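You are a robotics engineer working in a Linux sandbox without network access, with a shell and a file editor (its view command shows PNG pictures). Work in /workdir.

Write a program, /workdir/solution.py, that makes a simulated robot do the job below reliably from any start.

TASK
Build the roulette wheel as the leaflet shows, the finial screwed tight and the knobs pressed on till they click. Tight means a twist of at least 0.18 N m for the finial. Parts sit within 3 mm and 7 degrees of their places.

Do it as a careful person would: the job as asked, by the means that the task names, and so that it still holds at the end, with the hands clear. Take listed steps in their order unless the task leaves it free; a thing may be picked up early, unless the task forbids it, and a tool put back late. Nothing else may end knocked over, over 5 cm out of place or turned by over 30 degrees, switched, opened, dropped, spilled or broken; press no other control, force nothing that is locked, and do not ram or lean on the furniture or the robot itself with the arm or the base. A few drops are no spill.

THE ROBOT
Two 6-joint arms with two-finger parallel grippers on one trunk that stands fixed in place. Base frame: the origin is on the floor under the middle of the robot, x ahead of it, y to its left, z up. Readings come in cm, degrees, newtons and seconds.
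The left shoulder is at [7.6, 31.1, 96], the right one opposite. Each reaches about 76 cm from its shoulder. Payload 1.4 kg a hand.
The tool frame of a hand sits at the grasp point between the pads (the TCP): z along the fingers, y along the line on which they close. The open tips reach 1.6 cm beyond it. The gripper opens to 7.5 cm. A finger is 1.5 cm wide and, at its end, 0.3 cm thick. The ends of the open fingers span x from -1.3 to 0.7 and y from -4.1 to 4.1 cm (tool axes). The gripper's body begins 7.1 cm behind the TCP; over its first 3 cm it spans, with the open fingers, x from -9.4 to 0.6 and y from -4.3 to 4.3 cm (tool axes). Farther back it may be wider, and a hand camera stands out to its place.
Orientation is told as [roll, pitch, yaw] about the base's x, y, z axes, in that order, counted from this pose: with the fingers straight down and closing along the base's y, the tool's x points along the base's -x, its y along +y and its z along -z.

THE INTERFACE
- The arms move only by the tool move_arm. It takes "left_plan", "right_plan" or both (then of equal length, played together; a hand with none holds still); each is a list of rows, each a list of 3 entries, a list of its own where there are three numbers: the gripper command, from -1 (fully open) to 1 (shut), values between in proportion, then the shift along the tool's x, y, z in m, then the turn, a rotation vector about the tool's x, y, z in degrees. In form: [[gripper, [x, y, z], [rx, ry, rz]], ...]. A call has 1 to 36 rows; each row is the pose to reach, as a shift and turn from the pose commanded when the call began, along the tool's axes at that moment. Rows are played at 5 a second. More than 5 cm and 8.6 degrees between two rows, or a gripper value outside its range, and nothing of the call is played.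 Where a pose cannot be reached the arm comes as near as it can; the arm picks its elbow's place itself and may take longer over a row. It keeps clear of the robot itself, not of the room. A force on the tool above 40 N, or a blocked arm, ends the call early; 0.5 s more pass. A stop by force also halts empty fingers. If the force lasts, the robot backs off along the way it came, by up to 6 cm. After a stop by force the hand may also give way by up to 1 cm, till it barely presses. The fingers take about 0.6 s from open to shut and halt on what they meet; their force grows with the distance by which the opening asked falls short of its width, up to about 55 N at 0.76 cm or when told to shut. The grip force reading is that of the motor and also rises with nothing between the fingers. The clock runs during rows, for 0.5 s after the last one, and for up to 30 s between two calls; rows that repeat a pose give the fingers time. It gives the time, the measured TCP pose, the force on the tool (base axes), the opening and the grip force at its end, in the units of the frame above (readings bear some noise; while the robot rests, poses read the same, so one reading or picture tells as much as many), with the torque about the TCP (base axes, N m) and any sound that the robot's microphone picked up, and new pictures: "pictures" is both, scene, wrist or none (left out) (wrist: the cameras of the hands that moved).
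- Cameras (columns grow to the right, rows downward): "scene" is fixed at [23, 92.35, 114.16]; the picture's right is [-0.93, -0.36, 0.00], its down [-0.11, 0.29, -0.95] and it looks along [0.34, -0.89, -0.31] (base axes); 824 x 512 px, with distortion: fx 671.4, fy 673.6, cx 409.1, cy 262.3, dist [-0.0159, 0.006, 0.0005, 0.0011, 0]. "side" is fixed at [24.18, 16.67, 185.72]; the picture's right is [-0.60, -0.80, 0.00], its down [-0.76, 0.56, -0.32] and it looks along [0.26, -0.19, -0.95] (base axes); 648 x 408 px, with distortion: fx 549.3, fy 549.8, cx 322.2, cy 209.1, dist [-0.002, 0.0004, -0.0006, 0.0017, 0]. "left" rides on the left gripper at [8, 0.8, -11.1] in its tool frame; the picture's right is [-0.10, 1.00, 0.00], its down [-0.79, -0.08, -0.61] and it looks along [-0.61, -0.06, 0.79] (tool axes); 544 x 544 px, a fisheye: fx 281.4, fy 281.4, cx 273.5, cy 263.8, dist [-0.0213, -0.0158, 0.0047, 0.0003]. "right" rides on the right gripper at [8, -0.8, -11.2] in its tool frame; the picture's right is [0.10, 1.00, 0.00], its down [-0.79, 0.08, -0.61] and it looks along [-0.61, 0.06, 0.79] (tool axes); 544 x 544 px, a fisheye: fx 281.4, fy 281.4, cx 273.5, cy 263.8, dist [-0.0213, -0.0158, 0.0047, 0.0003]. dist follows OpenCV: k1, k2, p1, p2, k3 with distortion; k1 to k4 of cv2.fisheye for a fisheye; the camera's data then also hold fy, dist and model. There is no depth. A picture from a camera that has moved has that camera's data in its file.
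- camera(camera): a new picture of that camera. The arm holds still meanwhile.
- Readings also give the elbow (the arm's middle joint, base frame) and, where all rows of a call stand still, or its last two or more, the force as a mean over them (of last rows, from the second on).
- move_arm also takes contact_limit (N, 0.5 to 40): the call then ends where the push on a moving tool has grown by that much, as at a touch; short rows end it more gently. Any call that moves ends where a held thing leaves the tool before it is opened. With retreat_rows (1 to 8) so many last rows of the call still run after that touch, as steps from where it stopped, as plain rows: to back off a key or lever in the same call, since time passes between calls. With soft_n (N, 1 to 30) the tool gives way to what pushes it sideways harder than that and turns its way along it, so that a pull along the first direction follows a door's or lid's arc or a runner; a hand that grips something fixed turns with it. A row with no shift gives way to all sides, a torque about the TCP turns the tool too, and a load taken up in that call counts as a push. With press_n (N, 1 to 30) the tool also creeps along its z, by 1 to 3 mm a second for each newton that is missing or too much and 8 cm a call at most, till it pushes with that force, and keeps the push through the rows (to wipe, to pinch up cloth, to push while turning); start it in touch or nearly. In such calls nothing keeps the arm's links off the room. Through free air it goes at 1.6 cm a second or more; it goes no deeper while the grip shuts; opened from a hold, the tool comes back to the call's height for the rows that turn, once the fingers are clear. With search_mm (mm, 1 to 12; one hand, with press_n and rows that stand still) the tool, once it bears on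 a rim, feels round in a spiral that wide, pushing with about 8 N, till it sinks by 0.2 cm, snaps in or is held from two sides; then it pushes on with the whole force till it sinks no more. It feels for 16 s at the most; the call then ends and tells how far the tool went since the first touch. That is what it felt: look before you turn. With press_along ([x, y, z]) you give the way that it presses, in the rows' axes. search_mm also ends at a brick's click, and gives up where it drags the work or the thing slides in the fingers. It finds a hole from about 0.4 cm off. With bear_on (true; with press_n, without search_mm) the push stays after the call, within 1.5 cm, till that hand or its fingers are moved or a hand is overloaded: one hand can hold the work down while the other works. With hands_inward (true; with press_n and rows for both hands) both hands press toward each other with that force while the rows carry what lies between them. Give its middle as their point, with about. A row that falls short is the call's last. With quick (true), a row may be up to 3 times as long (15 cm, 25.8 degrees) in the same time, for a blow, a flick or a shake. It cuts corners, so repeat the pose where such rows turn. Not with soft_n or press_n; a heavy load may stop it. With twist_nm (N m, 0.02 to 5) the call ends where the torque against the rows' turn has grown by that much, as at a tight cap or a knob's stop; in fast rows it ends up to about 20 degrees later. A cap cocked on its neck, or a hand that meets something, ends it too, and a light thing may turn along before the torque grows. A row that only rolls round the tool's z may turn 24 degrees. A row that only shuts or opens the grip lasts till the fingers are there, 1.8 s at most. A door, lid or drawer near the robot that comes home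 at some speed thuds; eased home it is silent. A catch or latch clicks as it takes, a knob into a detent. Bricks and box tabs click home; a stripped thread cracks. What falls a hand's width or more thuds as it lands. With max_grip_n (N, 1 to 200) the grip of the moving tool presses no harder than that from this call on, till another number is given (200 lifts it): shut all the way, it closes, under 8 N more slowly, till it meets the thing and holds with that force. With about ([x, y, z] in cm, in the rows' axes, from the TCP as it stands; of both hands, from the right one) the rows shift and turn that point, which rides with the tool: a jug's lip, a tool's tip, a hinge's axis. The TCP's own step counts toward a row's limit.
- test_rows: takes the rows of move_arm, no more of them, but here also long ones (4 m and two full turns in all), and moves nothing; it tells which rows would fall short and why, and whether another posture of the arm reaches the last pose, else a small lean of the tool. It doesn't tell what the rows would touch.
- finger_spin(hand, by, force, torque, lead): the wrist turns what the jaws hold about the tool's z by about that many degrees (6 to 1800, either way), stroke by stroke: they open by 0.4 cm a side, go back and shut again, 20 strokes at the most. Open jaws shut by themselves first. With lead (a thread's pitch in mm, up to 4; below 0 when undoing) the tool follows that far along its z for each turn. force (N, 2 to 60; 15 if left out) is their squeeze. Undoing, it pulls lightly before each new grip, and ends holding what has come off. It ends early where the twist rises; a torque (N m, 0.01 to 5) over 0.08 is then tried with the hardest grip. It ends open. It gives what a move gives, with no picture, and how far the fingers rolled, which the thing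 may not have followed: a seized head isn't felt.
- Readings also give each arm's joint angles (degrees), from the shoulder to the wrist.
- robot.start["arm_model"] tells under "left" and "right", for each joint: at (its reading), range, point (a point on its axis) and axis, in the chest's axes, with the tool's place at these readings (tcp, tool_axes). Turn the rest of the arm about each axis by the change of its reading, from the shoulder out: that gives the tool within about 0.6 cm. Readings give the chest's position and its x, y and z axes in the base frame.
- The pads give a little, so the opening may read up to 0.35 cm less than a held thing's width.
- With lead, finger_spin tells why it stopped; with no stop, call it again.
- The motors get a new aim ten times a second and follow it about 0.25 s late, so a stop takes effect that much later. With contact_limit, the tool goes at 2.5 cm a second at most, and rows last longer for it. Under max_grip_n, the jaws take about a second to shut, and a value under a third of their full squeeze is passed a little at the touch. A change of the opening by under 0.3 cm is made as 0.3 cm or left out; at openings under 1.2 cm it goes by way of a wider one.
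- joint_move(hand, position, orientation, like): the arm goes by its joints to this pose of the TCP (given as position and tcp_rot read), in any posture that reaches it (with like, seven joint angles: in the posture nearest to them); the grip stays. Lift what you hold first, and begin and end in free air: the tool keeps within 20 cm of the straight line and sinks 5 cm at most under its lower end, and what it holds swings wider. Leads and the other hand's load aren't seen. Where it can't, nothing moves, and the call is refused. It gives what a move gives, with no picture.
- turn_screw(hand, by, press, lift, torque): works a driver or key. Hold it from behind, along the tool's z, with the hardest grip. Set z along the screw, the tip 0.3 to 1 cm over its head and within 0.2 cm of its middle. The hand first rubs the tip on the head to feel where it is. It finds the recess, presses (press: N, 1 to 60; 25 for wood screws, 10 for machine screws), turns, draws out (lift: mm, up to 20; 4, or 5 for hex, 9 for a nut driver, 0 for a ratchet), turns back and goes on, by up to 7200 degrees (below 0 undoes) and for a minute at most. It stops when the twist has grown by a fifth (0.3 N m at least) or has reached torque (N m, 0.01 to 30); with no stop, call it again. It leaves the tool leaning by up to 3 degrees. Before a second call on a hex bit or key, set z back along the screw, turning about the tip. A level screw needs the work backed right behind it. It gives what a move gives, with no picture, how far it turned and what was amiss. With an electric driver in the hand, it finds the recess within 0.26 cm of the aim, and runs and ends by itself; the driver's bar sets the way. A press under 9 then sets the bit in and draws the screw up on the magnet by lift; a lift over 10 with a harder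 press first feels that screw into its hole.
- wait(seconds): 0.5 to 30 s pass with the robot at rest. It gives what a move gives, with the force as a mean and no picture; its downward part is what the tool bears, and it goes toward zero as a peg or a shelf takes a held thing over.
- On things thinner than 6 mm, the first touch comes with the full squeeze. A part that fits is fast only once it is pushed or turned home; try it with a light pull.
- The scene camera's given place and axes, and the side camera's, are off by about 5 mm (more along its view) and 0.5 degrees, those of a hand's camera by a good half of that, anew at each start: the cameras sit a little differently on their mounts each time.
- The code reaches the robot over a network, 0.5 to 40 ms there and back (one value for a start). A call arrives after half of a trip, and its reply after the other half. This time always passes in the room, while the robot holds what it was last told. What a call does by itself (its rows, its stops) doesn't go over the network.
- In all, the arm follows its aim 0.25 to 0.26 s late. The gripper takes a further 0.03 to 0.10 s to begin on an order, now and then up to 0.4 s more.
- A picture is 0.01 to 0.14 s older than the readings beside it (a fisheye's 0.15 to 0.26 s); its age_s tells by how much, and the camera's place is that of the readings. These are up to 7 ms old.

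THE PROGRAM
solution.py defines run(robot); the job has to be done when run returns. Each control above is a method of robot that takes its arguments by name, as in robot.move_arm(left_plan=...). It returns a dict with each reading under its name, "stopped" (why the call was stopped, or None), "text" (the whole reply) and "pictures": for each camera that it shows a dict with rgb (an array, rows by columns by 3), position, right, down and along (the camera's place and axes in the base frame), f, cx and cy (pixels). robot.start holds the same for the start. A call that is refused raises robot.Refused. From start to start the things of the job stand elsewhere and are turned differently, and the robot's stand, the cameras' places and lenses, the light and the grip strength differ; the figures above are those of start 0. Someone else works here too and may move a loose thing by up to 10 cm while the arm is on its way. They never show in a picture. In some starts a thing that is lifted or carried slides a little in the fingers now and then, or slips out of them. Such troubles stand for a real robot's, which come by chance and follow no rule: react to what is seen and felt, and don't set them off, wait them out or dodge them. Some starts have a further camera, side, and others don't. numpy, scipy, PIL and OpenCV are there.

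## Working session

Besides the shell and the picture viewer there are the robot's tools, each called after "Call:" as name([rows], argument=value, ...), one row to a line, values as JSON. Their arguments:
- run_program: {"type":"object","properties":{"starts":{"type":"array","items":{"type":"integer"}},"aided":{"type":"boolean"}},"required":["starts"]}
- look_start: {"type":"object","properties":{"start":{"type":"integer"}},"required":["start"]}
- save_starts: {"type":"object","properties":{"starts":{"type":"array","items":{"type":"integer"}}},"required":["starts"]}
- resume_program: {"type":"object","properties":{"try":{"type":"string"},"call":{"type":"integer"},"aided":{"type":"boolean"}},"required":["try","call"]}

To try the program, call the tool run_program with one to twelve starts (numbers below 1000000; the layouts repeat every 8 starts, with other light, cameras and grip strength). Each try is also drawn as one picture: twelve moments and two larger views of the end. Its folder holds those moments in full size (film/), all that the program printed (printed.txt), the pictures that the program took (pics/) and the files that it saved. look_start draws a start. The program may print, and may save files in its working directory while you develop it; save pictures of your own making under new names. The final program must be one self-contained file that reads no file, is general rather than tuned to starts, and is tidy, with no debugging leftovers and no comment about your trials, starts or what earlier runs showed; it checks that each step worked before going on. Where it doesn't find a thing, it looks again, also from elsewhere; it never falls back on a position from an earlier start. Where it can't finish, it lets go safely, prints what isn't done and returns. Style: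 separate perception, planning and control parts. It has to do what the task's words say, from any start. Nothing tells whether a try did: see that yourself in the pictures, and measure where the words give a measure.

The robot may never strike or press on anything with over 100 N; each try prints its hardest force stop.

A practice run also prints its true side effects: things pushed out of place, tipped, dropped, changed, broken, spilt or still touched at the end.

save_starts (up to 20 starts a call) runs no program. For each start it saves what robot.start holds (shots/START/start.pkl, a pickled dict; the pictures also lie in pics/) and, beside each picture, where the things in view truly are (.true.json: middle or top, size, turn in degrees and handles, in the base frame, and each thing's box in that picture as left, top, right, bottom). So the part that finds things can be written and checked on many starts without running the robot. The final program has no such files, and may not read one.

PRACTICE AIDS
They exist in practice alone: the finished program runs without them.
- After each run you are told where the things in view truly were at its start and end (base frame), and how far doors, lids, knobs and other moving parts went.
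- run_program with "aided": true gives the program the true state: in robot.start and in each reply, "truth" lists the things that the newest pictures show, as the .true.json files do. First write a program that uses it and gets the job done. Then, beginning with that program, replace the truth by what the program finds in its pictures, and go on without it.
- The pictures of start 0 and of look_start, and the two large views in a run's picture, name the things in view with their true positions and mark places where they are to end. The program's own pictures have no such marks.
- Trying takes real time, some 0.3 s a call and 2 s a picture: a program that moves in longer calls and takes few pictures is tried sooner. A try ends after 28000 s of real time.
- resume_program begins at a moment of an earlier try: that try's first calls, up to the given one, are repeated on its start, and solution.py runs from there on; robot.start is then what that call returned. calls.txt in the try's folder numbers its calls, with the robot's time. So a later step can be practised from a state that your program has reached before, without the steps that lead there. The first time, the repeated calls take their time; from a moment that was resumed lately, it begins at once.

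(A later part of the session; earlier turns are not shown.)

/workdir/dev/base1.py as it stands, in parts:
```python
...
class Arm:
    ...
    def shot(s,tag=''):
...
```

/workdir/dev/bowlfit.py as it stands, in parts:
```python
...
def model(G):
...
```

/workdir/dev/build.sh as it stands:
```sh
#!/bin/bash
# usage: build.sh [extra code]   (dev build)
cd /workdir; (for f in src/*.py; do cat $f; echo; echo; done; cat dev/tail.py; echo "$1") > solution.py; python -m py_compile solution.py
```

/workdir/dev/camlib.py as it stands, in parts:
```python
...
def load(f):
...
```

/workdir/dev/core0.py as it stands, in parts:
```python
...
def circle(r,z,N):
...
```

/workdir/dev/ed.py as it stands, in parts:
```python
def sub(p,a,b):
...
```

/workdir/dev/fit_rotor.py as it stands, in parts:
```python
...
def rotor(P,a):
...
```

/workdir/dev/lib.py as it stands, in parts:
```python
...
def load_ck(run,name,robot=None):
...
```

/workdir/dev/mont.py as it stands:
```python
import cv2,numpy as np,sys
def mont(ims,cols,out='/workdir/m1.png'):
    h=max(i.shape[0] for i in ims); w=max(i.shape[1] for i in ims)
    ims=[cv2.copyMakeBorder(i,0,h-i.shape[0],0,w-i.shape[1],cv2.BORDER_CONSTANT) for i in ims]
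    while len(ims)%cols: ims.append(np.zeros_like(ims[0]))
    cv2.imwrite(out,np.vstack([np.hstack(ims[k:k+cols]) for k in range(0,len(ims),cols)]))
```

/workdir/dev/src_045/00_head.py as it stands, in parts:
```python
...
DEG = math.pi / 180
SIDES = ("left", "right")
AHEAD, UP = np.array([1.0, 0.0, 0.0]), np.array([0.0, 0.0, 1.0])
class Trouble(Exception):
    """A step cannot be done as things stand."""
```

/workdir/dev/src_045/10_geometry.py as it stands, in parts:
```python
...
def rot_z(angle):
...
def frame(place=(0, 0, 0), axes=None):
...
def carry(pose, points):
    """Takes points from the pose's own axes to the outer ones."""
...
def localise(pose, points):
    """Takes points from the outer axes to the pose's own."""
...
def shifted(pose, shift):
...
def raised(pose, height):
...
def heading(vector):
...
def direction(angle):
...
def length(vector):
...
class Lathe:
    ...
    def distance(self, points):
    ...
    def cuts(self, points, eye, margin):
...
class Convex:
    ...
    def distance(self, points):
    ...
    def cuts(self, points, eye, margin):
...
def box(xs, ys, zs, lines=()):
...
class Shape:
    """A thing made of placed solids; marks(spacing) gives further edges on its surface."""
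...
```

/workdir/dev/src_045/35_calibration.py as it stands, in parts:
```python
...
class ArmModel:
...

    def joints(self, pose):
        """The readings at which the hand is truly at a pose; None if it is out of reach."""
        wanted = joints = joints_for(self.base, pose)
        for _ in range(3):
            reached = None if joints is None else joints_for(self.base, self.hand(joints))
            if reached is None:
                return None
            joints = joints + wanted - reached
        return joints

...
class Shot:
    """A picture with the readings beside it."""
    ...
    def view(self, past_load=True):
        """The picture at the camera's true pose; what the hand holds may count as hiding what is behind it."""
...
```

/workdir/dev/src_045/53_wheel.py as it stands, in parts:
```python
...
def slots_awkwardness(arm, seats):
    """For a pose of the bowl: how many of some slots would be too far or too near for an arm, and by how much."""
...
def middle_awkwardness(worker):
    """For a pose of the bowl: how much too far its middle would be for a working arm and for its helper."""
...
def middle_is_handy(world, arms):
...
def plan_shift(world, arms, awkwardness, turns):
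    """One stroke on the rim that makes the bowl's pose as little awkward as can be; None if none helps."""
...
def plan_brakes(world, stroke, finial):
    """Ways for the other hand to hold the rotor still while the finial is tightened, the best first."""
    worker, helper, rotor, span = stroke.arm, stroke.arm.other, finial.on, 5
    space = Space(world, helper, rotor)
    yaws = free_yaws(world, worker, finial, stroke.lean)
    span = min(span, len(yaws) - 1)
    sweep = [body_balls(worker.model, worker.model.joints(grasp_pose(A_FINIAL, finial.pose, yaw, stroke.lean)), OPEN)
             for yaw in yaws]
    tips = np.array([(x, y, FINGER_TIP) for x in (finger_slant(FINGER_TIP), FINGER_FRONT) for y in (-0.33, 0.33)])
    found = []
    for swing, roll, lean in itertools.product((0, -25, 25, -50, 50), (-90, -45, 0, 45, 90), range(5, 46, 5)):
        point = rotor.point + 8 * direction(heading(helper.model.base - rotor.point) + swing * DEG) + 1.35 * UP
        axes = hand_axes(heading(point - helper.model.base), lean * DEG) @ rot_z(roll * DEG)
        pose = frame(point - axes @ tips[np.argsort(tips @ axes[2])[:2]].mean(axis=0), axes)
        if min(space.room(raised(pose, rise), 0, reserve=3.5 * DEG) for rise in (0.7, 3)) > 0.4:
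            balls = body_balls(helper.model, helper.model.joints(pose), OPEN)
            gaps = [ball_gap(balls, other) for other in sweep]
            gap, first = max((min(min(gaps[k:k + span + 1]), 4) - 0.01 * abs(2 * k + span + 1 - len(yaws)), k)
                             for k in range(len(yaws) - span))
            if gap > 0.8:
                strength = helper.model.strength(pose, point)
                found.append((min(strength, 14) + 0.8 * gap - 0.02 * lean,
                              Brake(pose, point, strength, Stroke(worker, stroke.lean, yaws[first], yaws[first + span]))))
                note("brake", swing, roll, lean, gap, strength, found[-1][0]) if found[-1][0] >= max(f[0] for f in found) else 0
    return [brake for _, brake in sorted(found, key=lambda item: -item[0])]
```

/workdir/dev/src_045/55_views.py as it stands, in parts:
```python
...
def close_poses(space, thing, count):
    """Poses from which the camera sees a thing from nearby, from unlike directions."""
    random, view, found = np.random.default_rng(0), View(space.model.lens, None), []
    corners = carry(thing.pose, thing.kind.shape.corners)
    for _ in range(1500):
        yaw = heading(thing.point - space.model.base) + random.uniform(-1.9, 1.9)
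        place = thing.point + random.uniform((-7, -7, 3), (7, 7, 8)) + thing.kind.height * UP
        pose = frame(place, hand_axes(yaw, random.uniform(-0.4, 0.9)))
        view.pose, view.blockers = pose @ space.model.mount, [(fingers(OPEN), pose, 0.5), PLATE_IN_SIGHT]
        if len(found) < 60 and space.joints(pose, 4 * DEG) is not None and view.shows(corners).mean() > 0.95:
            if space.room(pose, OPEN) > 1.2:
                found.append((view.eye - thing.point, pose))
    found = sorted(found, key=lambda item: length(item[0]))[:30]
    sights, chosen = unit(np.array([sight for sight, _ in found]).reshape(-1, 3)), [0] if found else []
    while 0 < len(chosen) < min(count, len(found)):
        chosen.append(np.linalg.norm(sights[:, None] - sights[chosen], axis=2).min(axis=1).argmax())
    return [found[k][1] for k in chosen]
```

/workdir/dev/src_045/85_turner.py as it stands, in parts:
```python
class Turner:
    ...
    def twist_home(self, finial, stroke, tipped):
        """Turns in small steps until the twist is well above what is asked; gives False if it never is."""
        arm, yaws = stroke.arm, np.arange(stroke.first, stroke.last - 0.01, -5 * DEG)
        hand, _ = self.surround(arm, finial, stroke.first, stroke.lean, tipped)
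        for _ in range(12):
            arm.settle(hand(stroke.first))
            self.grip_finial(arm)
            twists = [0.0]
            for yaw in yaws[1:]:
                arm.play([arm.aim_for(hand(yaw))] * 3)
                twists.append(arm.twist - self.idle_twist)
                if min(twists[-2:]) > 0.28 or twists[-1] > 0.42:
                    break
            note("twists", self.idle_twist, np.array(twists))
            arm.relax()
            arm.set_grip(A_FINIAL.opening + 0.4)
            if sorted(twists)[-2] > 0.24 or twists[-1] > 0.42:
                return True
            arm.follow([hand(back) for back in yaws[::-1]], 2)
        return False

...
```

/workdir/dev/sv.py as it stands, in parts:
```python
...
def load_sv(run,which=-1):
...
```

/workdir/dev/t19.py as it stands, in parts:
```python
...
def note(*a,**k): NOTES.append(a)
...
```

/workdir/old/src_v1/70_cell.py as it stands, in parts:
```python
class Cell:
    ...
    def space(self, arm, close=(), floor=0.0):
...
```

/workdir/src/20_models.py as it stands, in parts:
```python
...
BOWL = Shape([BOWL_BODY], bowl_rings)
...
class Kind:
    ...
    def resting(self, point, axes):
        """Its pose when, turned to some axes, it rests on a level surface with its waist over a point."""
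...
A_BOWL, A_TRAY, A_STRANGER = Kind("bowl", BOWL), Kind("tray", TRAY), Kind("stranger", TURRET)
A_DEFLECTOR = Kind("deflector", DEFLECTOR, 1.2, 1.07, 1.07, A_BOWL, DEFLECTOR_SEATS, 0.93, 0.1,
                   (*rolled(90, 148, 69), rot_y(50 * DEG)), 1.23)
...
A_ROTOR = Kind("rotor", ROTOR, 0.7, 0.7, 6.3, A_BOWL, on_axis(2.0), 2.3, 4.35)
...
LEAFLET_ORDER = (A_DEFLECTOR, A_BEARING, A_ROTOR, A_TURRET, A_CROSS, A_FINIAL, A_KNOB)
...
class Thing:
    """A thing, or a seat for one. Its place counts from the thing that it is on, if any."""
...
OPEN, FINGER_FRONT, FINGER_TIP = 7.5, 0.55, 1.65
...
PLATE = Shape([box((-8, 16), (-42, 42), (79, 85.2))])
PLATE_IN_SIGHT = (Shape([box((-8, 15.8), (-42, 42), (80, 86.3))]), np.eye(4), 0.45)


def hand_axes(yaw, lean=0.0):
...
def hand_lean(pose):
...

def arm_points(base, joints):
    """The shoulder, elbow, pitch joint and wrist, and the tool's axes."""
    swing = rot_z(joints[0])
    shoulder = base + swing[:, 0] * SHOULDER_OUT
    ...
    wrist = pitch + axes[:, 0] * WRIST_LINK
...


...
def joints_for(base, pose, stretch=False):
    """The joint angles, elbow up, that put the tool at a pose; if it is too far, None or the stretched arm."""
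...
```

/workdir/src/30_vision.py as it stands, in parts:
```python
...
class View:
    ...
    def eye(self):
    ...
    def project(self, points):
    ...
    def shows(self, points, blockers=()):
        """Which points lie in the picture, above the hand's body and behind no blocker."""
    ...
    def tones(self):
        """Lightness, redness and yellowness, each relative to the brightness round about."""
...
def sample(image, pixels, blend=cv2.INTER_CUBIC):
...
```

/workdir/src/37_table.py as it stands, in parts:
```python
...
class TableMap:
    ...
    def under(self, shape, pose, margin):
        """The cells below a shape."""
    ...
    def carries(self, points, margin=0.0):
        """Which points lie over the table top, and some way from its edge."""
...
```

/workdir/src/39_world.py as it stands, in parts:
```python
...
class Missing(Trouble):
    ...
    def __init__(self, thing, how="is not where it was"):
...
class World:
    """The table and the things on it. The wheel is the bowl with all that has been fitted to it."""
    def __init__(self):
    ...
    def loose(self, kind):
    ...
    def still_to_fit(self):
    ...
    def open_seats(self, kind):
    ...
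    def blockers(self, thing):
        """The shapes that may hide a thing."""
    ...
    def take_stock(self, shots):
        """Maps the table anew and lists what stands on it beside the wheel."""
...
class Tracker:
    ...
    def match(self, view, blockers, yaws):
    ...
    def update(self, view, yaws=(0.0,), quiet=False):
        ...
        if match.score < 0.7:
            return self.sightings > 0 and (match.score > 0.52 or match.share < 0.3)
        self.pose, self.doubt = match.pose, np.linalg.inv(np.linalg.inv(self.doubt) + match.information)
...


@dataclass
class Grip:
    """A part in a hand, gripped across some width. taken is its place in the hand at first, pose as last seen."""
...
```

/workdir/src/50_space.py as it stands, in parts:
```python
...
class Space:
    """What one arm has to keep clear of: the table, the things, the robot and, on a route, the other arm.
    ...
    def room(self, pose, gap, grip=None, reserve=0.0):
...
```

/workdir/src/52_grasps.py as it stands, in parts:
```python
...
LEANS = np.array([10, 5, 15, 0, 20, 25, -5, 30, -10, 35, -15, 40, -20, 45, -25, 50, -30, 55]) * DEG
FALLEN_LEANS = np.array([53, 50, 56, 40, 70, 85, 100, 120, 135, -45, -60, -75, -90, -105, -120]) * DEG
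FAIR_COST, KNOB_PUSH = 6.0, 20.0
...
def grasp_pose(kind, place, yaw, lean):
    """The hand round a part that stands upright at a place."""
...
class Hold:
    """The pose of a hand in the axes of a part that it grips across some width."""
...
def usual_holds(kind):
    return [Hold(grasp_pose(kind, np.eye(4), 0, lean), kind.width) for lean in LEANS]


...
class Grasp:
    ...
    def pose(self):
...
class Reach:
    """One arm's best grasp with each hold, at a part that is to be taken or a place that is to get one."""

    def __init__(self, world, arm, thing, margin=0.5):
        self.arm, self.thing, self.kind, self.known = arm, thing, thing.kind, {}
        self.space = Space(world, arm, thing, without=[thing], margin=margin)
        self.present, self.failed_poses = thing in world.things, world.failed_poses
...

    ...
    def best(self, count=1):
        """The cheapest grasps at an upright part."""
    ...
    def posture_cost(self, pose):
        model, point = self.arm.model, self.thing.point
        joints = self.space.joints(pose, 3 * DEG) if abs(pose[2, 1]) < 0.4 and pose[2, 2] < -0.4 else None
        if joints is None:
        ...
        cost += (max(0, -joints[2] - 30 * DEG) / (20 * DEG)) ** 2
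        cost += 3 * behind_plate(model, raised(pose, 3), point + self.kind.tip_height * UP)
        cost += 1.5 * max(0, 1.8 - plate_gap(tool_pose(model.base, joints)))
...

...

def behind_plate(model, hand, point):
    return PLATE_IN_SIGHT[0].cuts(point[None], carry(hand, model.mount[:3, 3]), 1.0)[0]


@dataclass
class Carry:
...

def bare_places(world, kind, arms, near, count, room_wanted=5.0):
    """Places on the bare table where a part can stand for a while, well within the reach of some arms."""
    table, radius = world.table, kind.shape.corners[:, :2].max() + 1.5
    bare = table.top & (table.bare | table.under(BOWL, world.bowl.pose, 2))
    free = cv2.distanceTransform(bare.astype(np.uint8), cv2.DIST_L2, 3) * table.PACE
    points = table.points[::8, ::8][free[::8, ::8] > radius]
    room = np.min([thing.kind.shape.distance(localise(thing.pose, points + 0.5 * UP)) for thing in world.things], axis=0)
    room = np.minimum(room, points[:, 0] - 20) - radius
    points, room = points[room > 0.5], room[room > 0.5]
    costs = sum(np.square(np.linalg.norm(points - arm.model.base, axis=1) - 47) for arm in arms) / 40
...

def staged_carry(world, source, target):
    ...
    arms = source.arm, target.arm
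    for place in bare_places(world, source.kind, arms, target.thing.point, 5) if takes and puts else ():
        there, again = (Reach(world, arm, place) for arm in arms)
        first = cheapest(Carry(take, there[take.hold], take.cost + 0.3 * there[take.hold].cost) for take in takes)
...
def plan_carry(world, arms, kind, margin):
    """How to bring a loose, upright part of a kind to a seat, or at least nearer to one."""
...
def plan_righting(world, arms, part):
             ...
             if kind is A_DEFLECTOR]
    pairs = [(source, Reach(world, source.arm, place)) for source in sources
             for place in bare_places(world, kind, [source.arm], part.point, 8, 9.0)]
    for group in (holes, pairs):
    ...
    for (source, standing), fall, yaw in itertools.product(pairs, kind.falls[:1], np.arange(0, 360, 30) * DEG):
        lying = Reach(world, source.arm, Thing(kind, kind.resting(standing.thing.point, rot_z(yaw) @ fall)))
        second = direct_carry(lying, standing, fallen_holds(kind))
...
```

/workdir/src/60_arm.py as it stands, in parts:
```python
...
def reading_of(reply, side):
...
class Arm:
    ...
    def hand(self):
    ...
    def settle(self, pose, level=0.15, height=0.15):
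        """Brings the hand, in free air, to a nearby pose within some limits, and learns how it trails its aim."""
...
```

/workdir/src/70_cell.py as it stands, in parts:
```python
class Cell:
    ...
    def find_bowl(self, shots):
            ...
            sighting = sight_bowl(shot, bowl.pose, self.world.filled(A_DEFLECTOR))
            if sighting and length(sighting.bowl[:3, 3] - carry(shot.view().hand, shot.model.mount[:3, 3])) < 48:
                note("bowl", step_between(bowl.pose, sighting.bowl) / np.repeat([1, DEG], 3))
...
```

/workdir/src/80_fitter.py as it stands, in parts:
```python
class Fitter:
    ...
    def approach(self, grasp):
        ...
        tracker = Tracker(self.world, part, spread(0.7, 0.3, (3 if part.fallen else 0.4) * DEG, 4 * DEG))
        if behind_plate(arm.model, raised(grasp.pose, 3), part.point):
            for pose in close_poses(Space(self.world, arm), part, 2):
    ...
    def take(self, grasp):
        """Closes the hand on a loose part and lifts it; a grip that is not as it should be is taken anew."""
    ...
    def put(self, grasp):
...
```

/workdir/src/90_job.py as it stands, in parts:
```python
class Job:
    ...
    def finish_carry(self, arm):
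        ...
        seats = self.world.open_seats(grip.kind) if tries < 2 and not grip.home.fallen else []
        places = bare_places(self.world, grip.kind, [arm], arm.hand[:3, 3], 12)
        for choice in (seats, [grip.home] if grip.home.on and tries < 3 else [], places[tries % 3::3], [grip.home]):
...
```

View /workdir/m1.png

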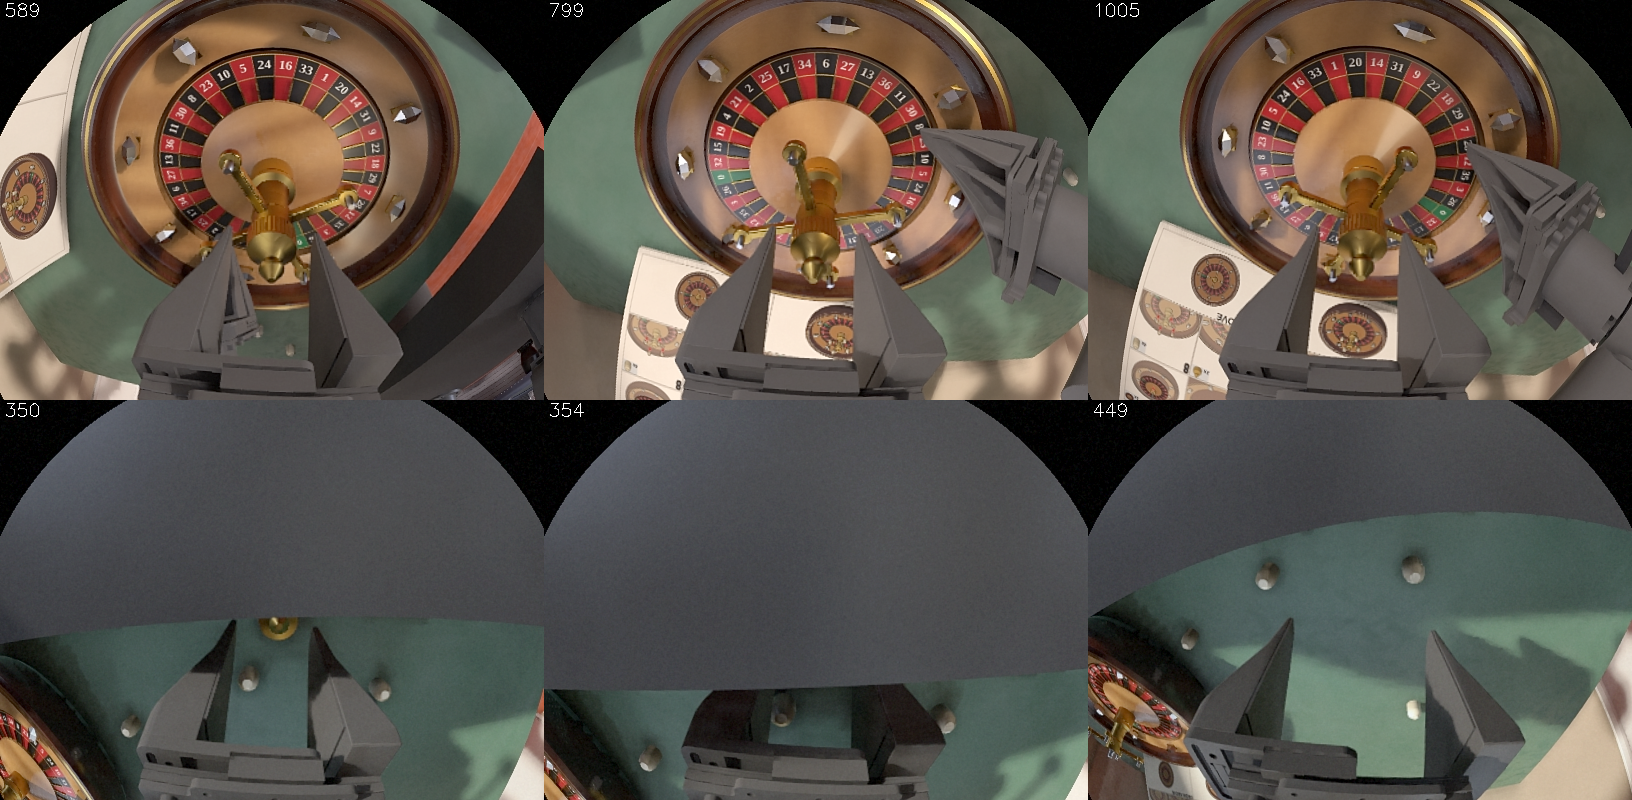

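```bash
cd /workdir/dev; cat >> lib.py <<'E'
def views_at(run,calls=None,ck=None,keep=lambda k,side,j:True):
    """views of logged pictures, with the arm models of a checkpoint"""
    cks=sorted(int(f.split('_')[-1][:-4]) for f in glob.glob(f'/workdir/runs/{run}/ck_*.pkl'))
    job=load_ck(run,ck or cks[0]); f=open(f'/workdir/runs/{run}/log.pkl','rb'); last=pickle.load(f); k=0
    while calls is None or k<max(calls):
        try: n,kw,rep=pickle.load(f)
        except Exception: break
        k+=1
        if n!='camera': last=rep; continue
        side=kw['camera']; arm=job.arms[SIDES.index(side)]; j=joints_for(arm.model.base,reading_of(last,side),True)
        if (calls is None or k in calls) and keep(k,arm,j): yield k,side,Shot(arm.model,rep['pictures'][side],j,last[side+'_finger_gap']).view()
E
cat > t26.py <<'E'
exec(open('lib.py').read())
for run in sys.argv[1:]:
    R={'left':[],'right':[]}
    for k,side,v in views_at(run,keep=lambda k,arm,j:(arm.model.hand(j)@arm.model.mount)[0,3]<22 and (arm.model.hand(j)@arm.model.mount)[2,3]<101):
        y=v.eye[1]+np.arange(-6,6.1,0.5); best=(0,)
        for dx in np.arange(-2.5,2.5,0.05):
            P=np.c_[15.8+dx+0*y,y,86.3+0*y]; v.blockers=v.blockers[:1]; s=v.shows(P)
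            if s.sum()<10: continue
            a=sample(v.tones[0],v.project(P[s]+(0.06,0,0))[None])[0]; b=sample(v.tones[0],v.project(P[s]-(0.06,0,0))[None])[0]
            sc=np.percentile(np.linalg.norm(a-b,axis=1),30)
            if sc>best[0]: best=(sc,dx)
        if best[0]>12 and v.eye[2]>87: R[side].append((k,round(best[1],2),round((v.eye[0]-15.8)/(v.eye[2]-86.3),2),round(v.eye[2],1)))
    for s in R: print(run,s,[tuple(map(float,r[1:])) for r in R[s]][:7])
E
python t26.py 046_start14{6,7,5,3,2,1,4}
```

```text
046_start146 left [(1.05, -0.74, 89.6)]
046_start146 right [(1.6, 0.74, 92.9), (2.15, 2.04, 88.6), (2.3, 1.09, 90.6), (1.9, 0.78, 93.6), (1.55, 1.04, 92.1), (1.4, 0.84, 91.2), (1.3, 1.33, 89.3)]
046_start147 left [(1.35, 0.73, 92.2)]
046_start147 right [(2.45, 0.71, 93.5), (2.3, 0.66, 93.5), (1.9, 0.56, 93.5), (2.45, 0.95, 90.5), (1.5, 0.56, 93.4), (1.55, 1.24, 89.6), (1.55, 1.05, 90.3)]
046_start145 left [(2.0, 0.73, 91.6), (0.6, 0.21, 92.5), (-0.3, -0.16, 95.1), (-0.35, -0.41, 92.2), (-0.35, -0.62, 90.2), (-0.35, -0.38, 92.2)]
046_start145 right [(-0.0, -0.77, 92.7), (-0.0, 0.06, 88.9)]
046_start143 left []
046_start143 right [(0.3, 0.44, 93.2), (1.1, 0.75, 90.2), (1.6, 1.14, 88.9), (1.0, 0.68, 90.7), (-0.2, 0.31, 93.9), (0.75, 0.62, 90.1), (1.1, 0.89, 88.9)]
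046_start142 left [(-0.0, 0.01, 93.5), (-0.05, 0.04, 95.1), (-0.1, 0.03, 92.4), (-0.05, 0.03, 89.9), (-0.1, 0.02, 91.9), (-0.1, 0.04, 93.1), (-0.05, 0.05, 89.8)]
046_start142 right [(-0.25, -0.05, 93.6), (-0.2, -0.17, 89.5), (-0.25, -0.23, 88.6), (-0.15, -0.11, 90.6), (0.05, 0.06, 94.6), (0.15, 0.1, 92.3), (0.3, 0.19, 89.8)]
046_start141 left [(0.35, -0.33, 97.5)]
046_start141 right [(1.0, 0.2, 94.7), (1.05, 0.27, 91.9), (1.1, 0.28, 92.3), (1.55, 0.33, 94.4), (0.65, 0.45, 92.1), (0.65, 0.43, 92.1), (0.5, 0.41, 92.0)]
046_start144 left []
046_start144 right []
```

```bash
cd /workdir/dev; python - <<'E'
exec(open('lib.py').read())
for r in sorted(glob.glob('/workdir/runs/04[56]_*')):
    s=pickle.load(open(r+'/log.pkl','rb')); print(r[-3:],s['chest position'],end='; ')
print()
ims=[]
for k,side,v in views_at('046_start146',[350,354,449,480,510,513]):
    im=(255*(v.rgb[:400,:,::-1]/255.)**0.7).astype(np.uint8).copy(); y=v.eye[1]+np.arange(-16,16,0.3)
    for dx,c in((0,(0,0,255)),(1,(0,255,255)),(2,(0,255,0))):
        for p in v.project(np.c_[15.8+dx+0*y,y,86.3+0*y]): cv2.circle(im,tuple(p.astype(int)),1,c,-1)
    print(k,side,v.eye,v.hand[:3,3]); ims.append(im)
mont(ims,3)
E
```

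```text
130 [-0.0, -0.0, 96.0]; 131 [-0.0, 0.0, 96.01]; 132 [-0.0, 0.0, 96.0]; 133 [0.02, 0.01, 96.0]; 136 [0.01, 0.0, 96.01]; 137 [-0.0, 0.01, 95.99]; 140 [0.01, -0.0, 96.0]; 141 [0.01, 0.02, 95.99]; 142 [0.01, -0.02, 96.0]; 143 [-0.01, -0.0, 96.02]; 144 [0.0, -0.0, 95.99]; 145 [-0.02, -0.02, 96.0]; 146 [0.0, -0.01, 95.99]; 147 [-0.01, -0.01, 96.01]; 
350 right [16.23  0.05 94.68] [19.68  0.25 81.16]
354 right [15.97  0.44 90.14] [19.45  0.66 76.63]
449 right [15.78  7.1  92.6 ] [25.17  5.02 82.5 ]
480 right [15.75  7.08 92.72] [25.13  5.02 82.59]
510 left [18.77 -2.88 92.03] [24.68 -3.49 80.37]
513 left [13.57  3.79 92.05] [19.49  0.47 80.87]
```

View /workdir/m1.png

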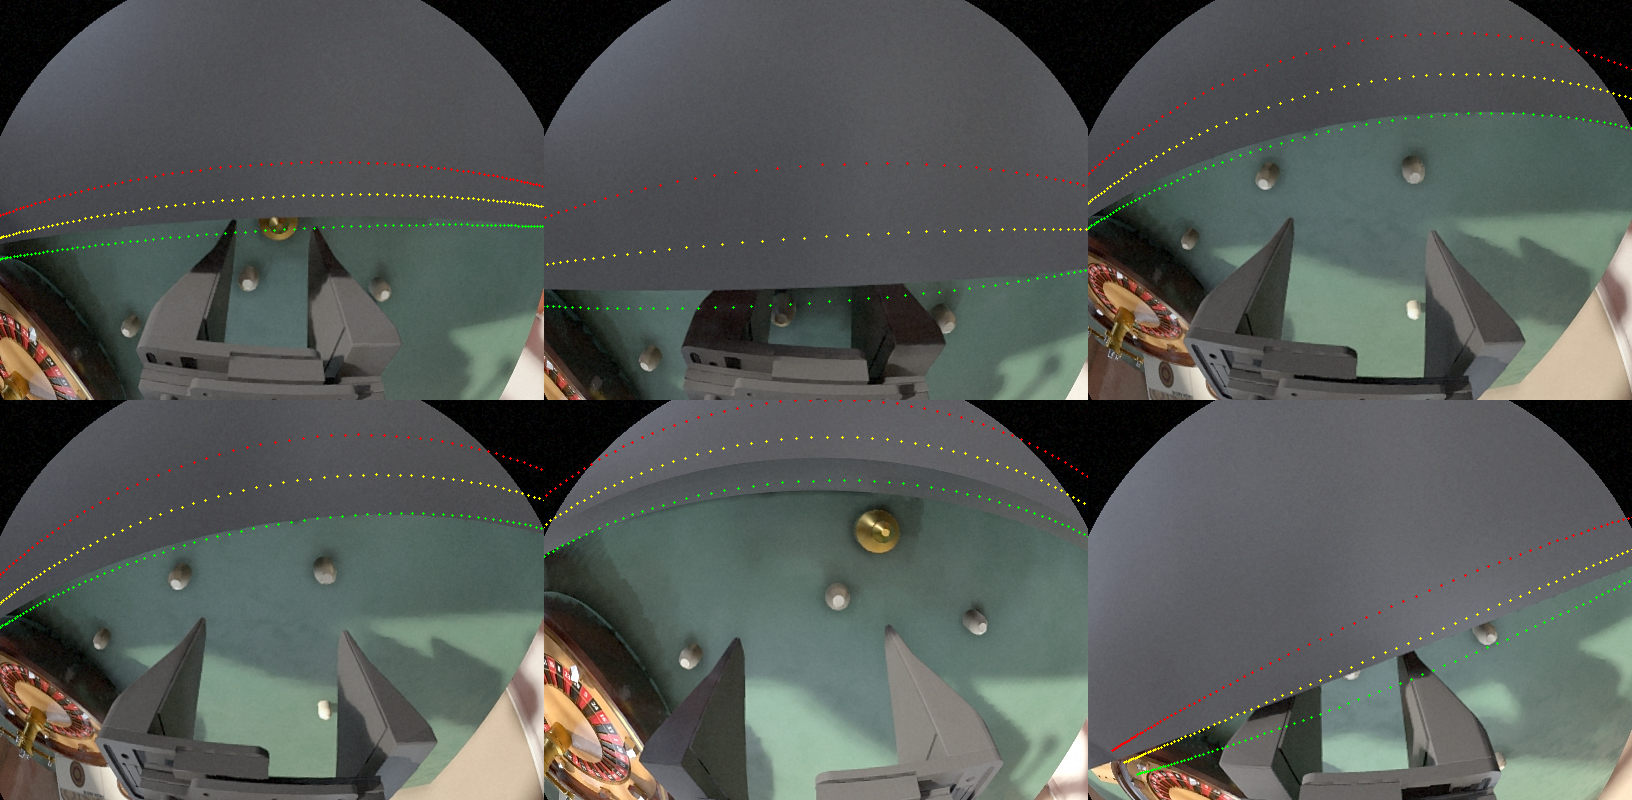

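```bash
cd /workdir; cat dev/ed.py; cp -r src dev/src_046; python - <<'E'
exec(open('/workdir/dev/ed.py').read())
sub('20',"""PLATE_IN_SIGHT = (Shape([box((-8, 15.8), (-42, 42), (80, 86.3))]), np.eye(4), 0.45)
""","""PLATE_IN_SIGHT = (Shape([box((-8, 15.8), (-42, 42), (80, 86.3))]), np.eye(4), 0.45)
PLATE_AT_WORST = box((-8, 17.8), (-42, 42), (84, 87))
""")
sub('20','''def arm_points(base, joints):''','''def behind_plate(eye, point):
    """Whether the shoulder plate, whose place is not well known, may hide a point."""
    return PLATE_AT_WORST.cuts(point[None], eye, 0.3)[0]


def arm_points(base, joints):''')
sub('52','''def behind_plate(model, hand, point):
    return PLATE_IN_SIGHT[0].cuts(point[None], carry(hand, model.mount[:3, 3]), 1.0)[0]


''','')
sub('52','''behind_plate(model, raised(pose, 3), point + self.kind.tip_height * UP)''','''behind_plate(model.eye(raised(pose, 3)), point)''')
sub('80','''behind_plate(arm.model, raised(grasp.pose, 3), part.point)''','''behind_plate(arm.model.eye(raised(grasp.pose, 3)), part.point)''')
sub('35','''    def joints(self, pose):''','''    def eye(self, hand):
        return carry(hand, self.mount[:3, 3])

    def joints(self, pose):''')
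sub('70','''carry(shot.view().hand, shot.model.mount[:3, 3])''','''shot.view().eye''')
sub('39','''            return self.sightings > 0 and (match.score > 0.52 or match.share < 0.3)''','''            faint = match.score > 0.52 or match.share < 0.3 or behind_plate(view.eye, self.pose[:3, 3])
            return faint and self.sightings > 0''')
sub('55','''            if space.room(pose, OPEN) > 1.2:''','''            if space.room(pose, OPEN) > 1.2 and not behind_plate(view.eye, thing.point - AHEAD):''')
# brake
sub('53','''        point = rotor.point + 8 * direction(heading(helper.model.base - rotor.point) + swing * DEG) + 1.35 * UP
''','''        out = direction(heading(helper.model.base - rotor.point) + swing * DEG)
        point = rotor.point + BRAKE_RADIUS * out + 1.4 * UP
''')
sub('53','''        if min(space.room(raised(pose, rise), 0, reserve=3.5 * DEG) for rise in (0.7, 3)) > 0.4:
''','''        if min(space.room(raised(pose, rise), 0, reserve=3.5 * DEG) for rise in (0.7, 3)) > 0.4 and \\
                sunk.room(shifted(pose, 0.6 * out - 0.7 * UP), 0) > 0.2:
''')
sub('53','''    space = Space(world, helper, rotor)
''','''    space, sunk = Space(world, helper, rotor), Space(world, helper, rotor, without=[rotor])
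''')
sub('53','''@dataclass
class Stroke:''','''BRAKE_RADIUS = 7.3


@dataclass
class Stroke:''')
sub('53',"""                note("brake", swing, roll, lean, gap, strength, found[-1][0]) if found[-1][0] >= max(f[0] for f in found) else 0
""","")
sub('85','''        for _ in range(12):
            arm.settle(hand(stroke.first))''','''        for _ in range(5):
            arm.settle(hand(stroke.first))''')
# far rotor
sub('52','''FALLEN_LEANS =''','''STEEP_LEANS = np.arange(60, 81, 5) * DEG
FALLEN_LEANS =''')
sub('52','''    return [Hold(grasp_pose(kind, np.eye(4), 0, lean), kind.width) for lean in LEANS]
''','''    """Holds round an upright part; a rotor that is far off is taken from the side, high on its spindle."""
    poses = [grasp_pose(kind, np.eye(4), 0, lean) for lean in LEANS]
    poses += [grasp_pose(kind, frame(1.9 * UP), 0, lean) for lean in STEEP_LEANS if kind is A_ROTOR]
    return [Hold(pose, kind.width) for pose in poses]
''')
sub('52','''if abs(pose[2, 1]) < 0.4 and pose[2, 2] < -0.4 else None''','''if abs(pose[2, 1]) < 0.4 and pose[2, 2] < level else None''')
sub('52','''        model, point = self.arm.model, self.thing.point
''','''        model, point, level = self.arm.model, self.thing.point, -0.1 if self.kind is A_ROTOR else -0.4
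''')
sub('52','''    def __init__(self, world, arm, thing, margin=0.5):
        self.arm, self.thing, self.kind, self.known = arm, thing, thing.kind, {}
        self.space = Space(world, arm, thing, without=[thing], margin=margin)''','''    def __init__(self, world, arm, thing, margin=0.5, gone=None):
        self.arm, self.thing, self.kind, self.known = arm, thing, thing.kind, {}
        self.space = Space(world, arm, thing, without=[thing, gone], margin=margin)''')
sub('52','''def bare_places(world, kind, arms, near, count, room_wanted=5.0):
    """Places on the bare table where a part can stand for a while, well within the reach of some arms."""
    table, radius = world.table, kind.shape.corners[:, :2].max() + 1.5
    bare = table.top & (table.bare | table.under(BOWL, world.bowl.pose, 2))
''','''def bare_places(world, part, arms, near, count, room_wanted=5.0):
    """Places on the bare table where a part can stand for a while, well within the reach of some arms."""
    table, kind, radius = world.table, part.kind, part.kind.shape.corners[:, :2].max() + 1.5
    bare = table.top & (table.bare | table.under(BOWL, world.bowl.pose, 2) | table.under(kind.shape, part.pose, 3))
''')
sub('52','''    room = np.min([thing.kind.shape.distance(localise(thing.pose, points + 0.5 * UP)) for thing in world.things], axis=0)
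''','''    room = np.min([thing.kind.shape.distance(localise(thing.pose, points + 0.5 * UP))
                   for thing in world.things if thing is not part], axis=0)
''')
sub('52','''bare_places(world, source.kind, arms, target.thing.point, 5) if takes and puts else ():
        there, again = (Reach(world, arm, place) for arm in arms)''','''bare_places(world, source.thing, arms, target.thing.point, 5) if takes and puts else ():
        there, again = (Reach(world, arm, place, gone=source.thing) for arm in arms)''')
sub('52','''    pairs = [(source, Reach(world, source.arm, place)) for source in sources
             for place in bare_places(world, kind, [source.arm], part.point, 8, 9.0)]''','''    pairs = [(source, Reach(world, source.arm, place, gone=part)) for source in sources
             for place in bare_places(world, part, [source.arm], part.point, 8, 9.0)]''')
sub('52','''        lying = Reach(world, source.arm, Thing(kind, kind.resting(standing.thing.point, rot_z(yaw) @ fall)))''','''        lying = Reach(world, source.arm, Thing(kind, kind.resting(standing.thing.point, rot_z(yaw) @ fall)), gone=part)''')
sub('90','''bare_places(self.world, grip.kind, [arm], arm.hand[:3, 3], 12)''','''bare_places(self.world, grip.home, [arm], arm.hand[:3, 3], 12)''')
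E
ls runs/046_start140/ck*; grep -E "PLAN rot|TROUBLE|stock" runs/046_start140/notes.txt | cut -c1-250 | head; cat dev/t10.py
```

```text
def sub(p,a,b):
    import glob
    p=glob.glob('/workdir/src/'+p+'*')[0]; s=open(p).read(); assert s.count(a)==1,(p,s.count(a),a); open(p,'w').write(s.replace(a,b))
runs/046_start140/ck_119.pkl
runs/046_start140/ck_142.pkl
runs/046_start140/ck_164.pkl
runs/046_start140/ck_187.pkl
runs/046_start140/ck_212.pkl
runs/046_start140/ck_237.pkl
runs/046_start140/ck_249.pkl
runs/046_start140/ck_271.pkl
runs/046_start140/ck_294.pkl
runs/046_start140/ck_297.pkl
runs/046_start140/ck_331.pkl
runs/046_start140/ck_364.pkl
runs/046_start140/ck_397.pkl
runs/046_start140/ck_430.pkl
runs/046_start140/ck_463.pkl
runs/046_start140/ck_496.pkl
runs/046_start140/ck_529.pkl
runs/046_start140/ck_562.pkl
runs/046_start140/ck_595.pkl
runs/046_start140/ck_71.pkl
runs/046_start140/ck_95.pkl
[33 65s] stock [('rot', 72.2, -14.1), ('tra', 57.3, -27.7), ('cro', 33.0, 23.3), ('scr', 67.3, 27.3), ('tur', 25.9, 15.4), ('fin', 18.1, 6.2), ('bea', 22.2, 9.3), ('kno', 20.5, 31.7), ('kno', 17.6, 15.2), ('kno', 26.0, 32.7), ('kno', 23.3, 35.6)]
[71 136s] stock [('rot', 72.4, -14.2), ('tra', 57.4, -27.9), ('cro', 33.2, 23.2), ('scr', 72.1, 20.8), ('tur', 26.1, 15.3), ('fin', 18.3, 6.0), ('bea', 22.4, 9.1), ('kno', 17.8, 15.2), ('kno', 20.8, 31.6), ('kno', 26.3, 32.6), ('kno', 23.6, 35.5)]
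[294 406s] PLAN rotor right 6.6 lean 50 yaws 13 36 [ 72.41 -14.2 ] [42.09 -3.31 76.48]
[297 409s] TROUBLE the rotor is not where it was look:2463 <approach:2484 <take:2496 <attempt:2870 <fetch:2864
[331 446s] stock [('rot', 78.4, -10.8), ('tra', 56.7, -28.0), ('cro', 33.2, 23.3), ('scr', 67.7, 25.0), ('tur', 26.2, 15.3), ('fin', 18.2, 6.2), ('kno', 20.8, 31.8), ('kno', 17.8, 15.2), ('kno', 23.6, 35.7), ('kno', 26.2, 32.7)]
[331 446s] TROUBLE the rotor is where no arm can take it from fetch:2862 <advance:2848 <build:2830
[364 482s] stock [('rot', 78.3, -10.7), ('tra', 56.7, -28.0), ('cro', 33.1, 23.4), ('scr', 69.4, 25.0), ('tur', 26.1, 15.5), ('fin', 18.2, 6.2), ('kno', 20.7, 31.9), ('kno', 26.1, 32.9), ('kno', 17.8, 15.2), ('kno', 23.5, 35.8)]
[364 482s] TROUBLE the rotor is where no arm can take it from fetch:2862 <advance:2848 <build:2830
[397 521s] stock [('rot', 78.4, -10.6), ('tra', 56.7, -27.9), ('cro', 33.2, 23.4), ('scr', 67.9, 25.9), ('tur', 26.1, 15.4), ('fin', 18.2, 6.2), ('kno', 17.8, 15.3), ('kno', 23.5, 35.8), ('kno', 26.2, 32.8), ('kno', 20.8, 31.8)]
[397 521s] TROUBLE the rotor is where no arm can take it from fetch:2862 <advance:2848 <build:2830
exec(open('sv.py').read())
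class FA: pass
for r in sys.argv[1:]:
    M,shots,B=load_sv(r); W=World(); W.bowl=Thing(A_BOWL,B); W.height=B[2,3]; W.things=[W.bowl]; n=note; note=lambda *a,**k:0; W.take_stock(shots)
    A=[FA(),FA()]
    for a,m,o,s in zip(A,M,A[::-1],SIDES): a.model=m; a.other=o; a.side=s; a.grip=None
    print('==',r,B[:2,3],len(W.things)); shifts=0
    def shift(awk,turns):
        t=time.time(); s=plan_shift(W,A,awk,turns)
        print('  shift',s and (s.arm.side,s.goal[:2,3],round((yaw_of(s.goal)-yaw_of(W.bowl.pose))/DEG)),'%.1fs'%(time.time()-t))
        if s: W.bowl.place=s.goal
        return s
    out=[]
    while W.still_to_fit():
        k=W.still_to_fit()[0]; t=time.time()
        if k is not A_DEFLECTOR and not middle_is_handy(W,A) and shift(middle_awkwardness(A[0]),np.array([0,-15,15])*DEG): continue
        if k is A_KNOB:
            f=W.fitted(A_FINIAL)[0]
            if not W.finial_tight:
                s=plan_stroke(W,A,f,130*DEG); f.place=upright(9*UP); s2=plan_stroke(W,A,f,100*DEG); b=plan_brakes(W,s2,f); W.finial_tight=True
                out.append('[stroke %s l%.0f %.0f brakes %d %.1fN %.1fs]'%(s.arm.side[0],s.lean/DEG,s.span/DEG,len(b),b[0].strength if b else 0,time.time()-t)); t=time.time()
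            a=plan_spin(W,A)
            if a: c=W.fitted(A_CROSS)[0]; c.place=swung(c.place,c.place[:3,3],-a); out.append('spin%.0f'%(a/DEG)); continue
        p=plan_carry(W,A,k,.5)
        if k is A_DEFLECTOR and p.cost>FAIR_COST and shift(slots_awkwardness(A[1],W.open_seats(k)),np.arange(-60,61,15)*DEG): continue
        if p.cost==np.inf: out.append('tight'); p=plan_carry(W,A,k,0)
        if p.cost==np.inf:
            out.append('NO '+k.name)
            break
        out.append('%s%s %s l%.0f c%.1f %.0fs;'%(k.name[:3],'' if p.put.thing.on else '*',p.take.arm.side[0],hand_lean(p.take.pose)/DEG,p.cost,time.time()-t))
        W.things.remove(p.take.thing); W.things.append(Thing(k,p.put.thing.place,p.put.thing.on))
        if len(out)>40: break
    print(' '.join(out)); note=n
```

```bash
cd /workdir/dev; ls sv_*.pkl | tr '\n' ' '; cat > t27.py <<'E'
# dry run: each part is moved by 9.5 cm in 8 directions just before its turn; can it still be fetched?
exec(open('sv.py').read())
import copy
class FA: pass
note=lambda *a,**k:0
def shift(W,A,awk,turns):
    s=plan_shift(W,A,awk,turns)
    if s: W.bowl.place=s.goal
    return s
def step(W,A,k):
    """one carry; gives a text or None"""
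    for _ in range(4):
        p=plan_carry(W,A,k,.5)
        if k is A_DEFLECTOR and p.cost>FAIR_COST and shift(W,A,slots_awkwardness(A[1],W.open_seats(k)),np.arange(-60,61,15)*DEG): continue
        break
    if p.cost==np.inf: p=plan_carry(W,A,k,-0.05)
    if p.cost==np.inf: return None
    W.things.remove(p.take.thing); W.things.append(Thing(k,p.put.thing.place,p.put.thing.on))
    return '%s%s%.0f'%(p.take.arm.side[0],'' if p.put.thing.on else '*',hand_lean(p.take.pose)/DEG)
def clone(W):
    V=copy.copy(W); m={t:copy.copy(t) for t in W.things}
    for t in m.values(): t.on=m.get(t.on)
    V.things=list(m.values()); V.bowl=m[W.bowl]; V.table=copy.copy(W.table); return V
def finish(W,A,k):
    out=[]
    while k in W.still_to_fit() and len(out)<12:
        out.append(step(W,A,k))
        if out[-1] is None: return 'FAIL%d'%len(out)
    return '+'.join(out) if len(out)<3 else 'ok' if len(out)<12 else 'LOOP'
only=os.environ.get('ONLY','rotor tray cross turret finial bearing').split()
for r in sys.argv[1:]:
    M,shots,B=load_sv(r); W=World(); W.bowl=Thing(A_BOWL,B); W.height=B[2,3]; W.things=[W.bowl]; W.take_stock(shots)
    A=[FA(),FA()]
    for a,m,o,s in zip(A,M,A[::-1],SIDES): a.model=m; a.other=o; a.side=s; a.grip=None
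    print('==',r,B[:2,3],flush=True)
    for k in LEAFLET_ORDER[:-1]:
        while k is not A_DEFLECTOR and not middle_is_handy(W,A) and shift(W,A,middle_awkwardness(A[0]),np.array([0,-15,15])*DEG): pass
        mk=A_TRAY if k is A_DEFLECTOR else k; out=[]
        for ang in range(0,360,45) if mk.name in only else []:
            for d in (9.5,7,5):
                V=clone(W); t=V.loose(mk)[0]; V.table.bare=V.table.bare|V.table.under(mk.shape,t.pose,3); t.place=shifted(t.place,d*direction(ang*DEG))
                pts=carry(t.pose,mk.shape.corners)
                if V.table.carries(pts).all() and min(o.kind.shape.distance(localise(o.pose,pts)).min() for o in V.things if o.root is not t)>0.7 and min(length(t.point-(7.6,y,96)) for y in (31.1,-31.1))<78:
                    out.append('(%.0f,%.0f)%s'%(*t.point[:2],finish(V,A,k))); break
        if out: print(' ',mk.name,' '.join(out),flush=True)
        finish(W,A,k)
E
(ONLY=rotor timeout 560 python t27.py 044_start12{4,8} 045_start13{0,2} > /tmp/o1.txt 2>&1 &); ONLY=rotor timeout 550 python t27.py 044_start12{6,5,9}; cat /tmp/o1.txt
```

```text
sv_043_start112.pkl sv_043_start113.pkl sv_043_start114.pkl sv_043_start115.pkl sv_043_start116.pkl sv_043_start117.pkl sv_044_start118.pkl sv_044_start119.pkl sv_044_start120.pkl sv_044_start121.pkl sv_044_start122.pkl sv_044_start123.pkl sv_044_start124.pkl sv_044_start125.pkl sv_044_start126.pkl sv_044_start127.pkl sv_044_start128.pkl sv_044_start129.pkl sv_045_start130.pkl sv_045_start131.pkl sv_045_start132.pkl sv_045_start133.pkl sv_045_start136.pkl sv_045_start137.pkl == 044_start126 [46.74  5.06]
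  rotor (80,-14)FAIL1 (78,-7)r70 (71,-4)r60 (67,-10)r45 (66,-14)r40 (71,-21)r45 (78,-21)r65
== 044_start125 [ 32.51 -29.97]
  rotor (48,-58)r15 (47,-54)r10 (43,-53)r10 (40,-62)r10 (43,-67)r20 (50,-65)r25
== 044_start129 [46.62  4.44]
  rotor (78,-10)r70 (76,-6)r70 (71,-5)r55 (66,-6)r45 (66,-10)r40 (71,-15)r50 (77,-17)r65
== 044_start124 [45.54  2.75]
  rotor (79,-15)r70 (77,-10)r70 (72,-8)r60 (67,-10)r45 (65,-15)r35 (69,-18)r45 (72,-22)r50 (79,-21)r70
== 044_start128 [59.64  3.07]
  rotor (76,-24)r60 (73,-17)r55 (67,-14)r40 (67,-33)r35 (73,-30)r50
== 045_start130 [ 34.13 -31.48]
```

```bash
cd /workdir; sleep 20; cat /tmp/o1.txt | tail -4; sed -n '329,334p' runs/046_start140/calls.txt | cut -c1-150; wc -l runs/046_start140/calls.txt; python - <<'E'
import pickle
f=open('/workdir/runs/046_start140/log.pkl','rb'); pickle.load(f)
for k in range(1,334):
    n,kw,rep=pickle.load(f)
    if k>327: print(k,n,rep.get('time'))
E
cat dev/extra1.py; ls -d runs/04[0-2]*
```

```text
== 045_start130 [ 34.13 -31.48]
  rotor (48,-61)r20 (48,-54)r10 (41,-56)r10 (36,-66)r10 (41,-70)r20 (48,-67)r25
== 045_start132 [45.62  2.86]
  rotor (80,-14)r70 (78,-9)r70 (73,-7)r60 (68,-9)r45 (66,-14)r35 (69,-18)r45 (73,-21)r50 (79,-21)r70
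329 716.8 s move_arm
330 719.9 s move_arm
331 719.9 s camera
332 726.2 s move_arm
333 729.8 s move_arm
334 731.2 s move_arm
629 runs/046_start140/calls.txt
328 camera None
329 move_arm 716.8
330 move_arm 719.9
331 camera None
332 move_arm 726.2
333 move_arm 729.8
MORE=14
PLANS={2:{'deflector':[0.5,None,0.1,None,0.7,None,0.85]},
 4:{'deflector':[0.35,None,0.7,None,0.93,None,0.55]},
 0:{'deflector':[0.8,None,0.25,None,0.6]},
 1:{'bearing':[0.5,0.9],'turret':[0.4],'knob':[0.4]},
 3:{'bearing':[0.8],'turret':[0.85],'finial':[0.4],'knob':[0.85]},
 5:{'rotor':[0.3],'cross':[0.35],'finial':[0.85],'knob':[0.3,None,0.7]}}
drops(PLANS.get(int(os.getcwd().split('start')[-1])%8,{}) if 'runs/' in os.getcwd() else {})
runs/040_start104
runs/040_start105
runs/041_start106
runs/042_start106
```

```bash
cd /workdir; cat >> dev/tail.py <<'E'
class Enough(Exception): pass
def until(test):
    """ends a resumed try at the first mark at which test(job) holds"""
    global mark
    real=mark
    def mark(job):
        real(job)
        if test(job): raise Trouble('the practice is over')
E
dev/build.sh "RESUME=['046_start140/ck_331.pkl','046_start147/ck_569.pkl','046_start146/ck_347.pkl']
until(lambda j: {'0':j.world.fitted(A_TURRET),'7':j.world.finial_tight,'6':j.world.fitted(A_FINIAL)}[os.getcwd()[-1]])"; ls runs/046_start146/ck_34*
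```

```text
runs/046_start146/ck_347.pkl
```

Call:
resume_program(try="046_start140", call=331)

```text
start 140: the program ran to its end; ended at 720 s after 0 calls; force stops 0; side effects: none; picture: runs/047_start140/film.png
truly, at the start (base frame, cm): roulette bowl middle [45.7, 2.4, 76.8], turned -46.0 degrees; ball bearing middle [22.5, 9.0, 74.5], turned -54.0 degrees; roulette rotor middle [72.7, -15.3, 79.0], turned -39.0 degrees; turret middle [26.4, 15.0, 75.7], turned -63.0 degrees; handle cross middle [33.6, 23.0, 74.7], turned 0.0 degrees; ball deflector middle [50.3, -26.1, 76.0], turned -41.0 degrees; ball deflector middle [53.8, -29.1, 76.0], turned -41.0 degrees; ball deflector middle [57.3, -32.1, 76.0], turned -41.0 degrees; ball deflector middle [60.7, -35.1, 76.0], turned -41.0 degrees; ball deflector middle [53.6, -22.3, 76.0], turned -41.0 degrees; ball deflector middle [57.0, -25.3, 76.0], turned -41.0 degrees; ball deflector middle [60.5, -28.3, 76.0], turned -41.0 degrees; ball deflector middle [64.0, -31.3, 76.0], turned -41.0 degrees; finial middle [18.4, 5.9, 75.7], turned -54.0 degrees; handle knob middle [18.1, 15.0, 74.9], turned -52.0 degrees; handle knob middle [24.1, 35.5, 74.9], turned -17.0 degrees
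truly, at the end (base frame, cm): roulette bowl middle [42.1, -3.8, 76.8], turned 9.0 degrees; ball bearing middle [42.1, -3.8, 75.5], turned -9.0 degrees; roulette rotor middle [78.9, -11.8, 79.0], turned -39.0 degrees; turret middle [26.4, 15.0, 75.7], turned -63.0 degrees; handle cross middle [33.6, 23.0, 74.7], turned 0.0 degrees; ball deflector middle [51.1, -10.4, 78.0], turned 144.0 degrees; ball deflector middle [43.9, -14.9, 78.0], turned 9.0 degrees; ball deflector middle [48.7, 5.2, 78.0], turned 54.0 degrees; ball deflector middle [33.1, 2.7, 78.0], turned 144.0 degrees; ball deflector middle [35.6, -12.8, 78.0], turned 55.0 degrees; ball deflector middle [53.2, -2.1, 78.0], turned 98.0 degrees; ball deflector middle [31.1, -5.6, 78.0], turned 98.0 degrees; ball deflector middle [40.4, 7.2, 78.0], turned 8.0 degrees; finial middle [18.4, 5.9, 75.7], turned -54.0 degrees; handle knob middle [18.1, 15.0, 74.9], turned -52.0 degrees; handle knob middle [24.1, 35.5, 74.9], turned -17.0 degrees
Traceback (most recent call last):
  File "solution.py", line 3037, in run
    real_run(r); note('END')
    ~~~~~~~~^^^
  File "solution.py", line 2979, in run
    job.build()
    ~~~~~~~~~^^
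  File "solution.py", line 2840, in build
    mark(self)
    ~~~~^^^^^^
  File "solution.py", line 3071, in mark
    real(job)
    ~~~~^^^^^
  File "solution.py", line 3021, in mark
    with open('ck_%d.pkl'%n,'wb') as f: Pick(f).dump(job)
                                        ~~~~~~~~~~~~^^^^^
_pickle.PicklingError: Can't pickle <class '<run_path>.Job'>: import of module '<run_path>' failed
```

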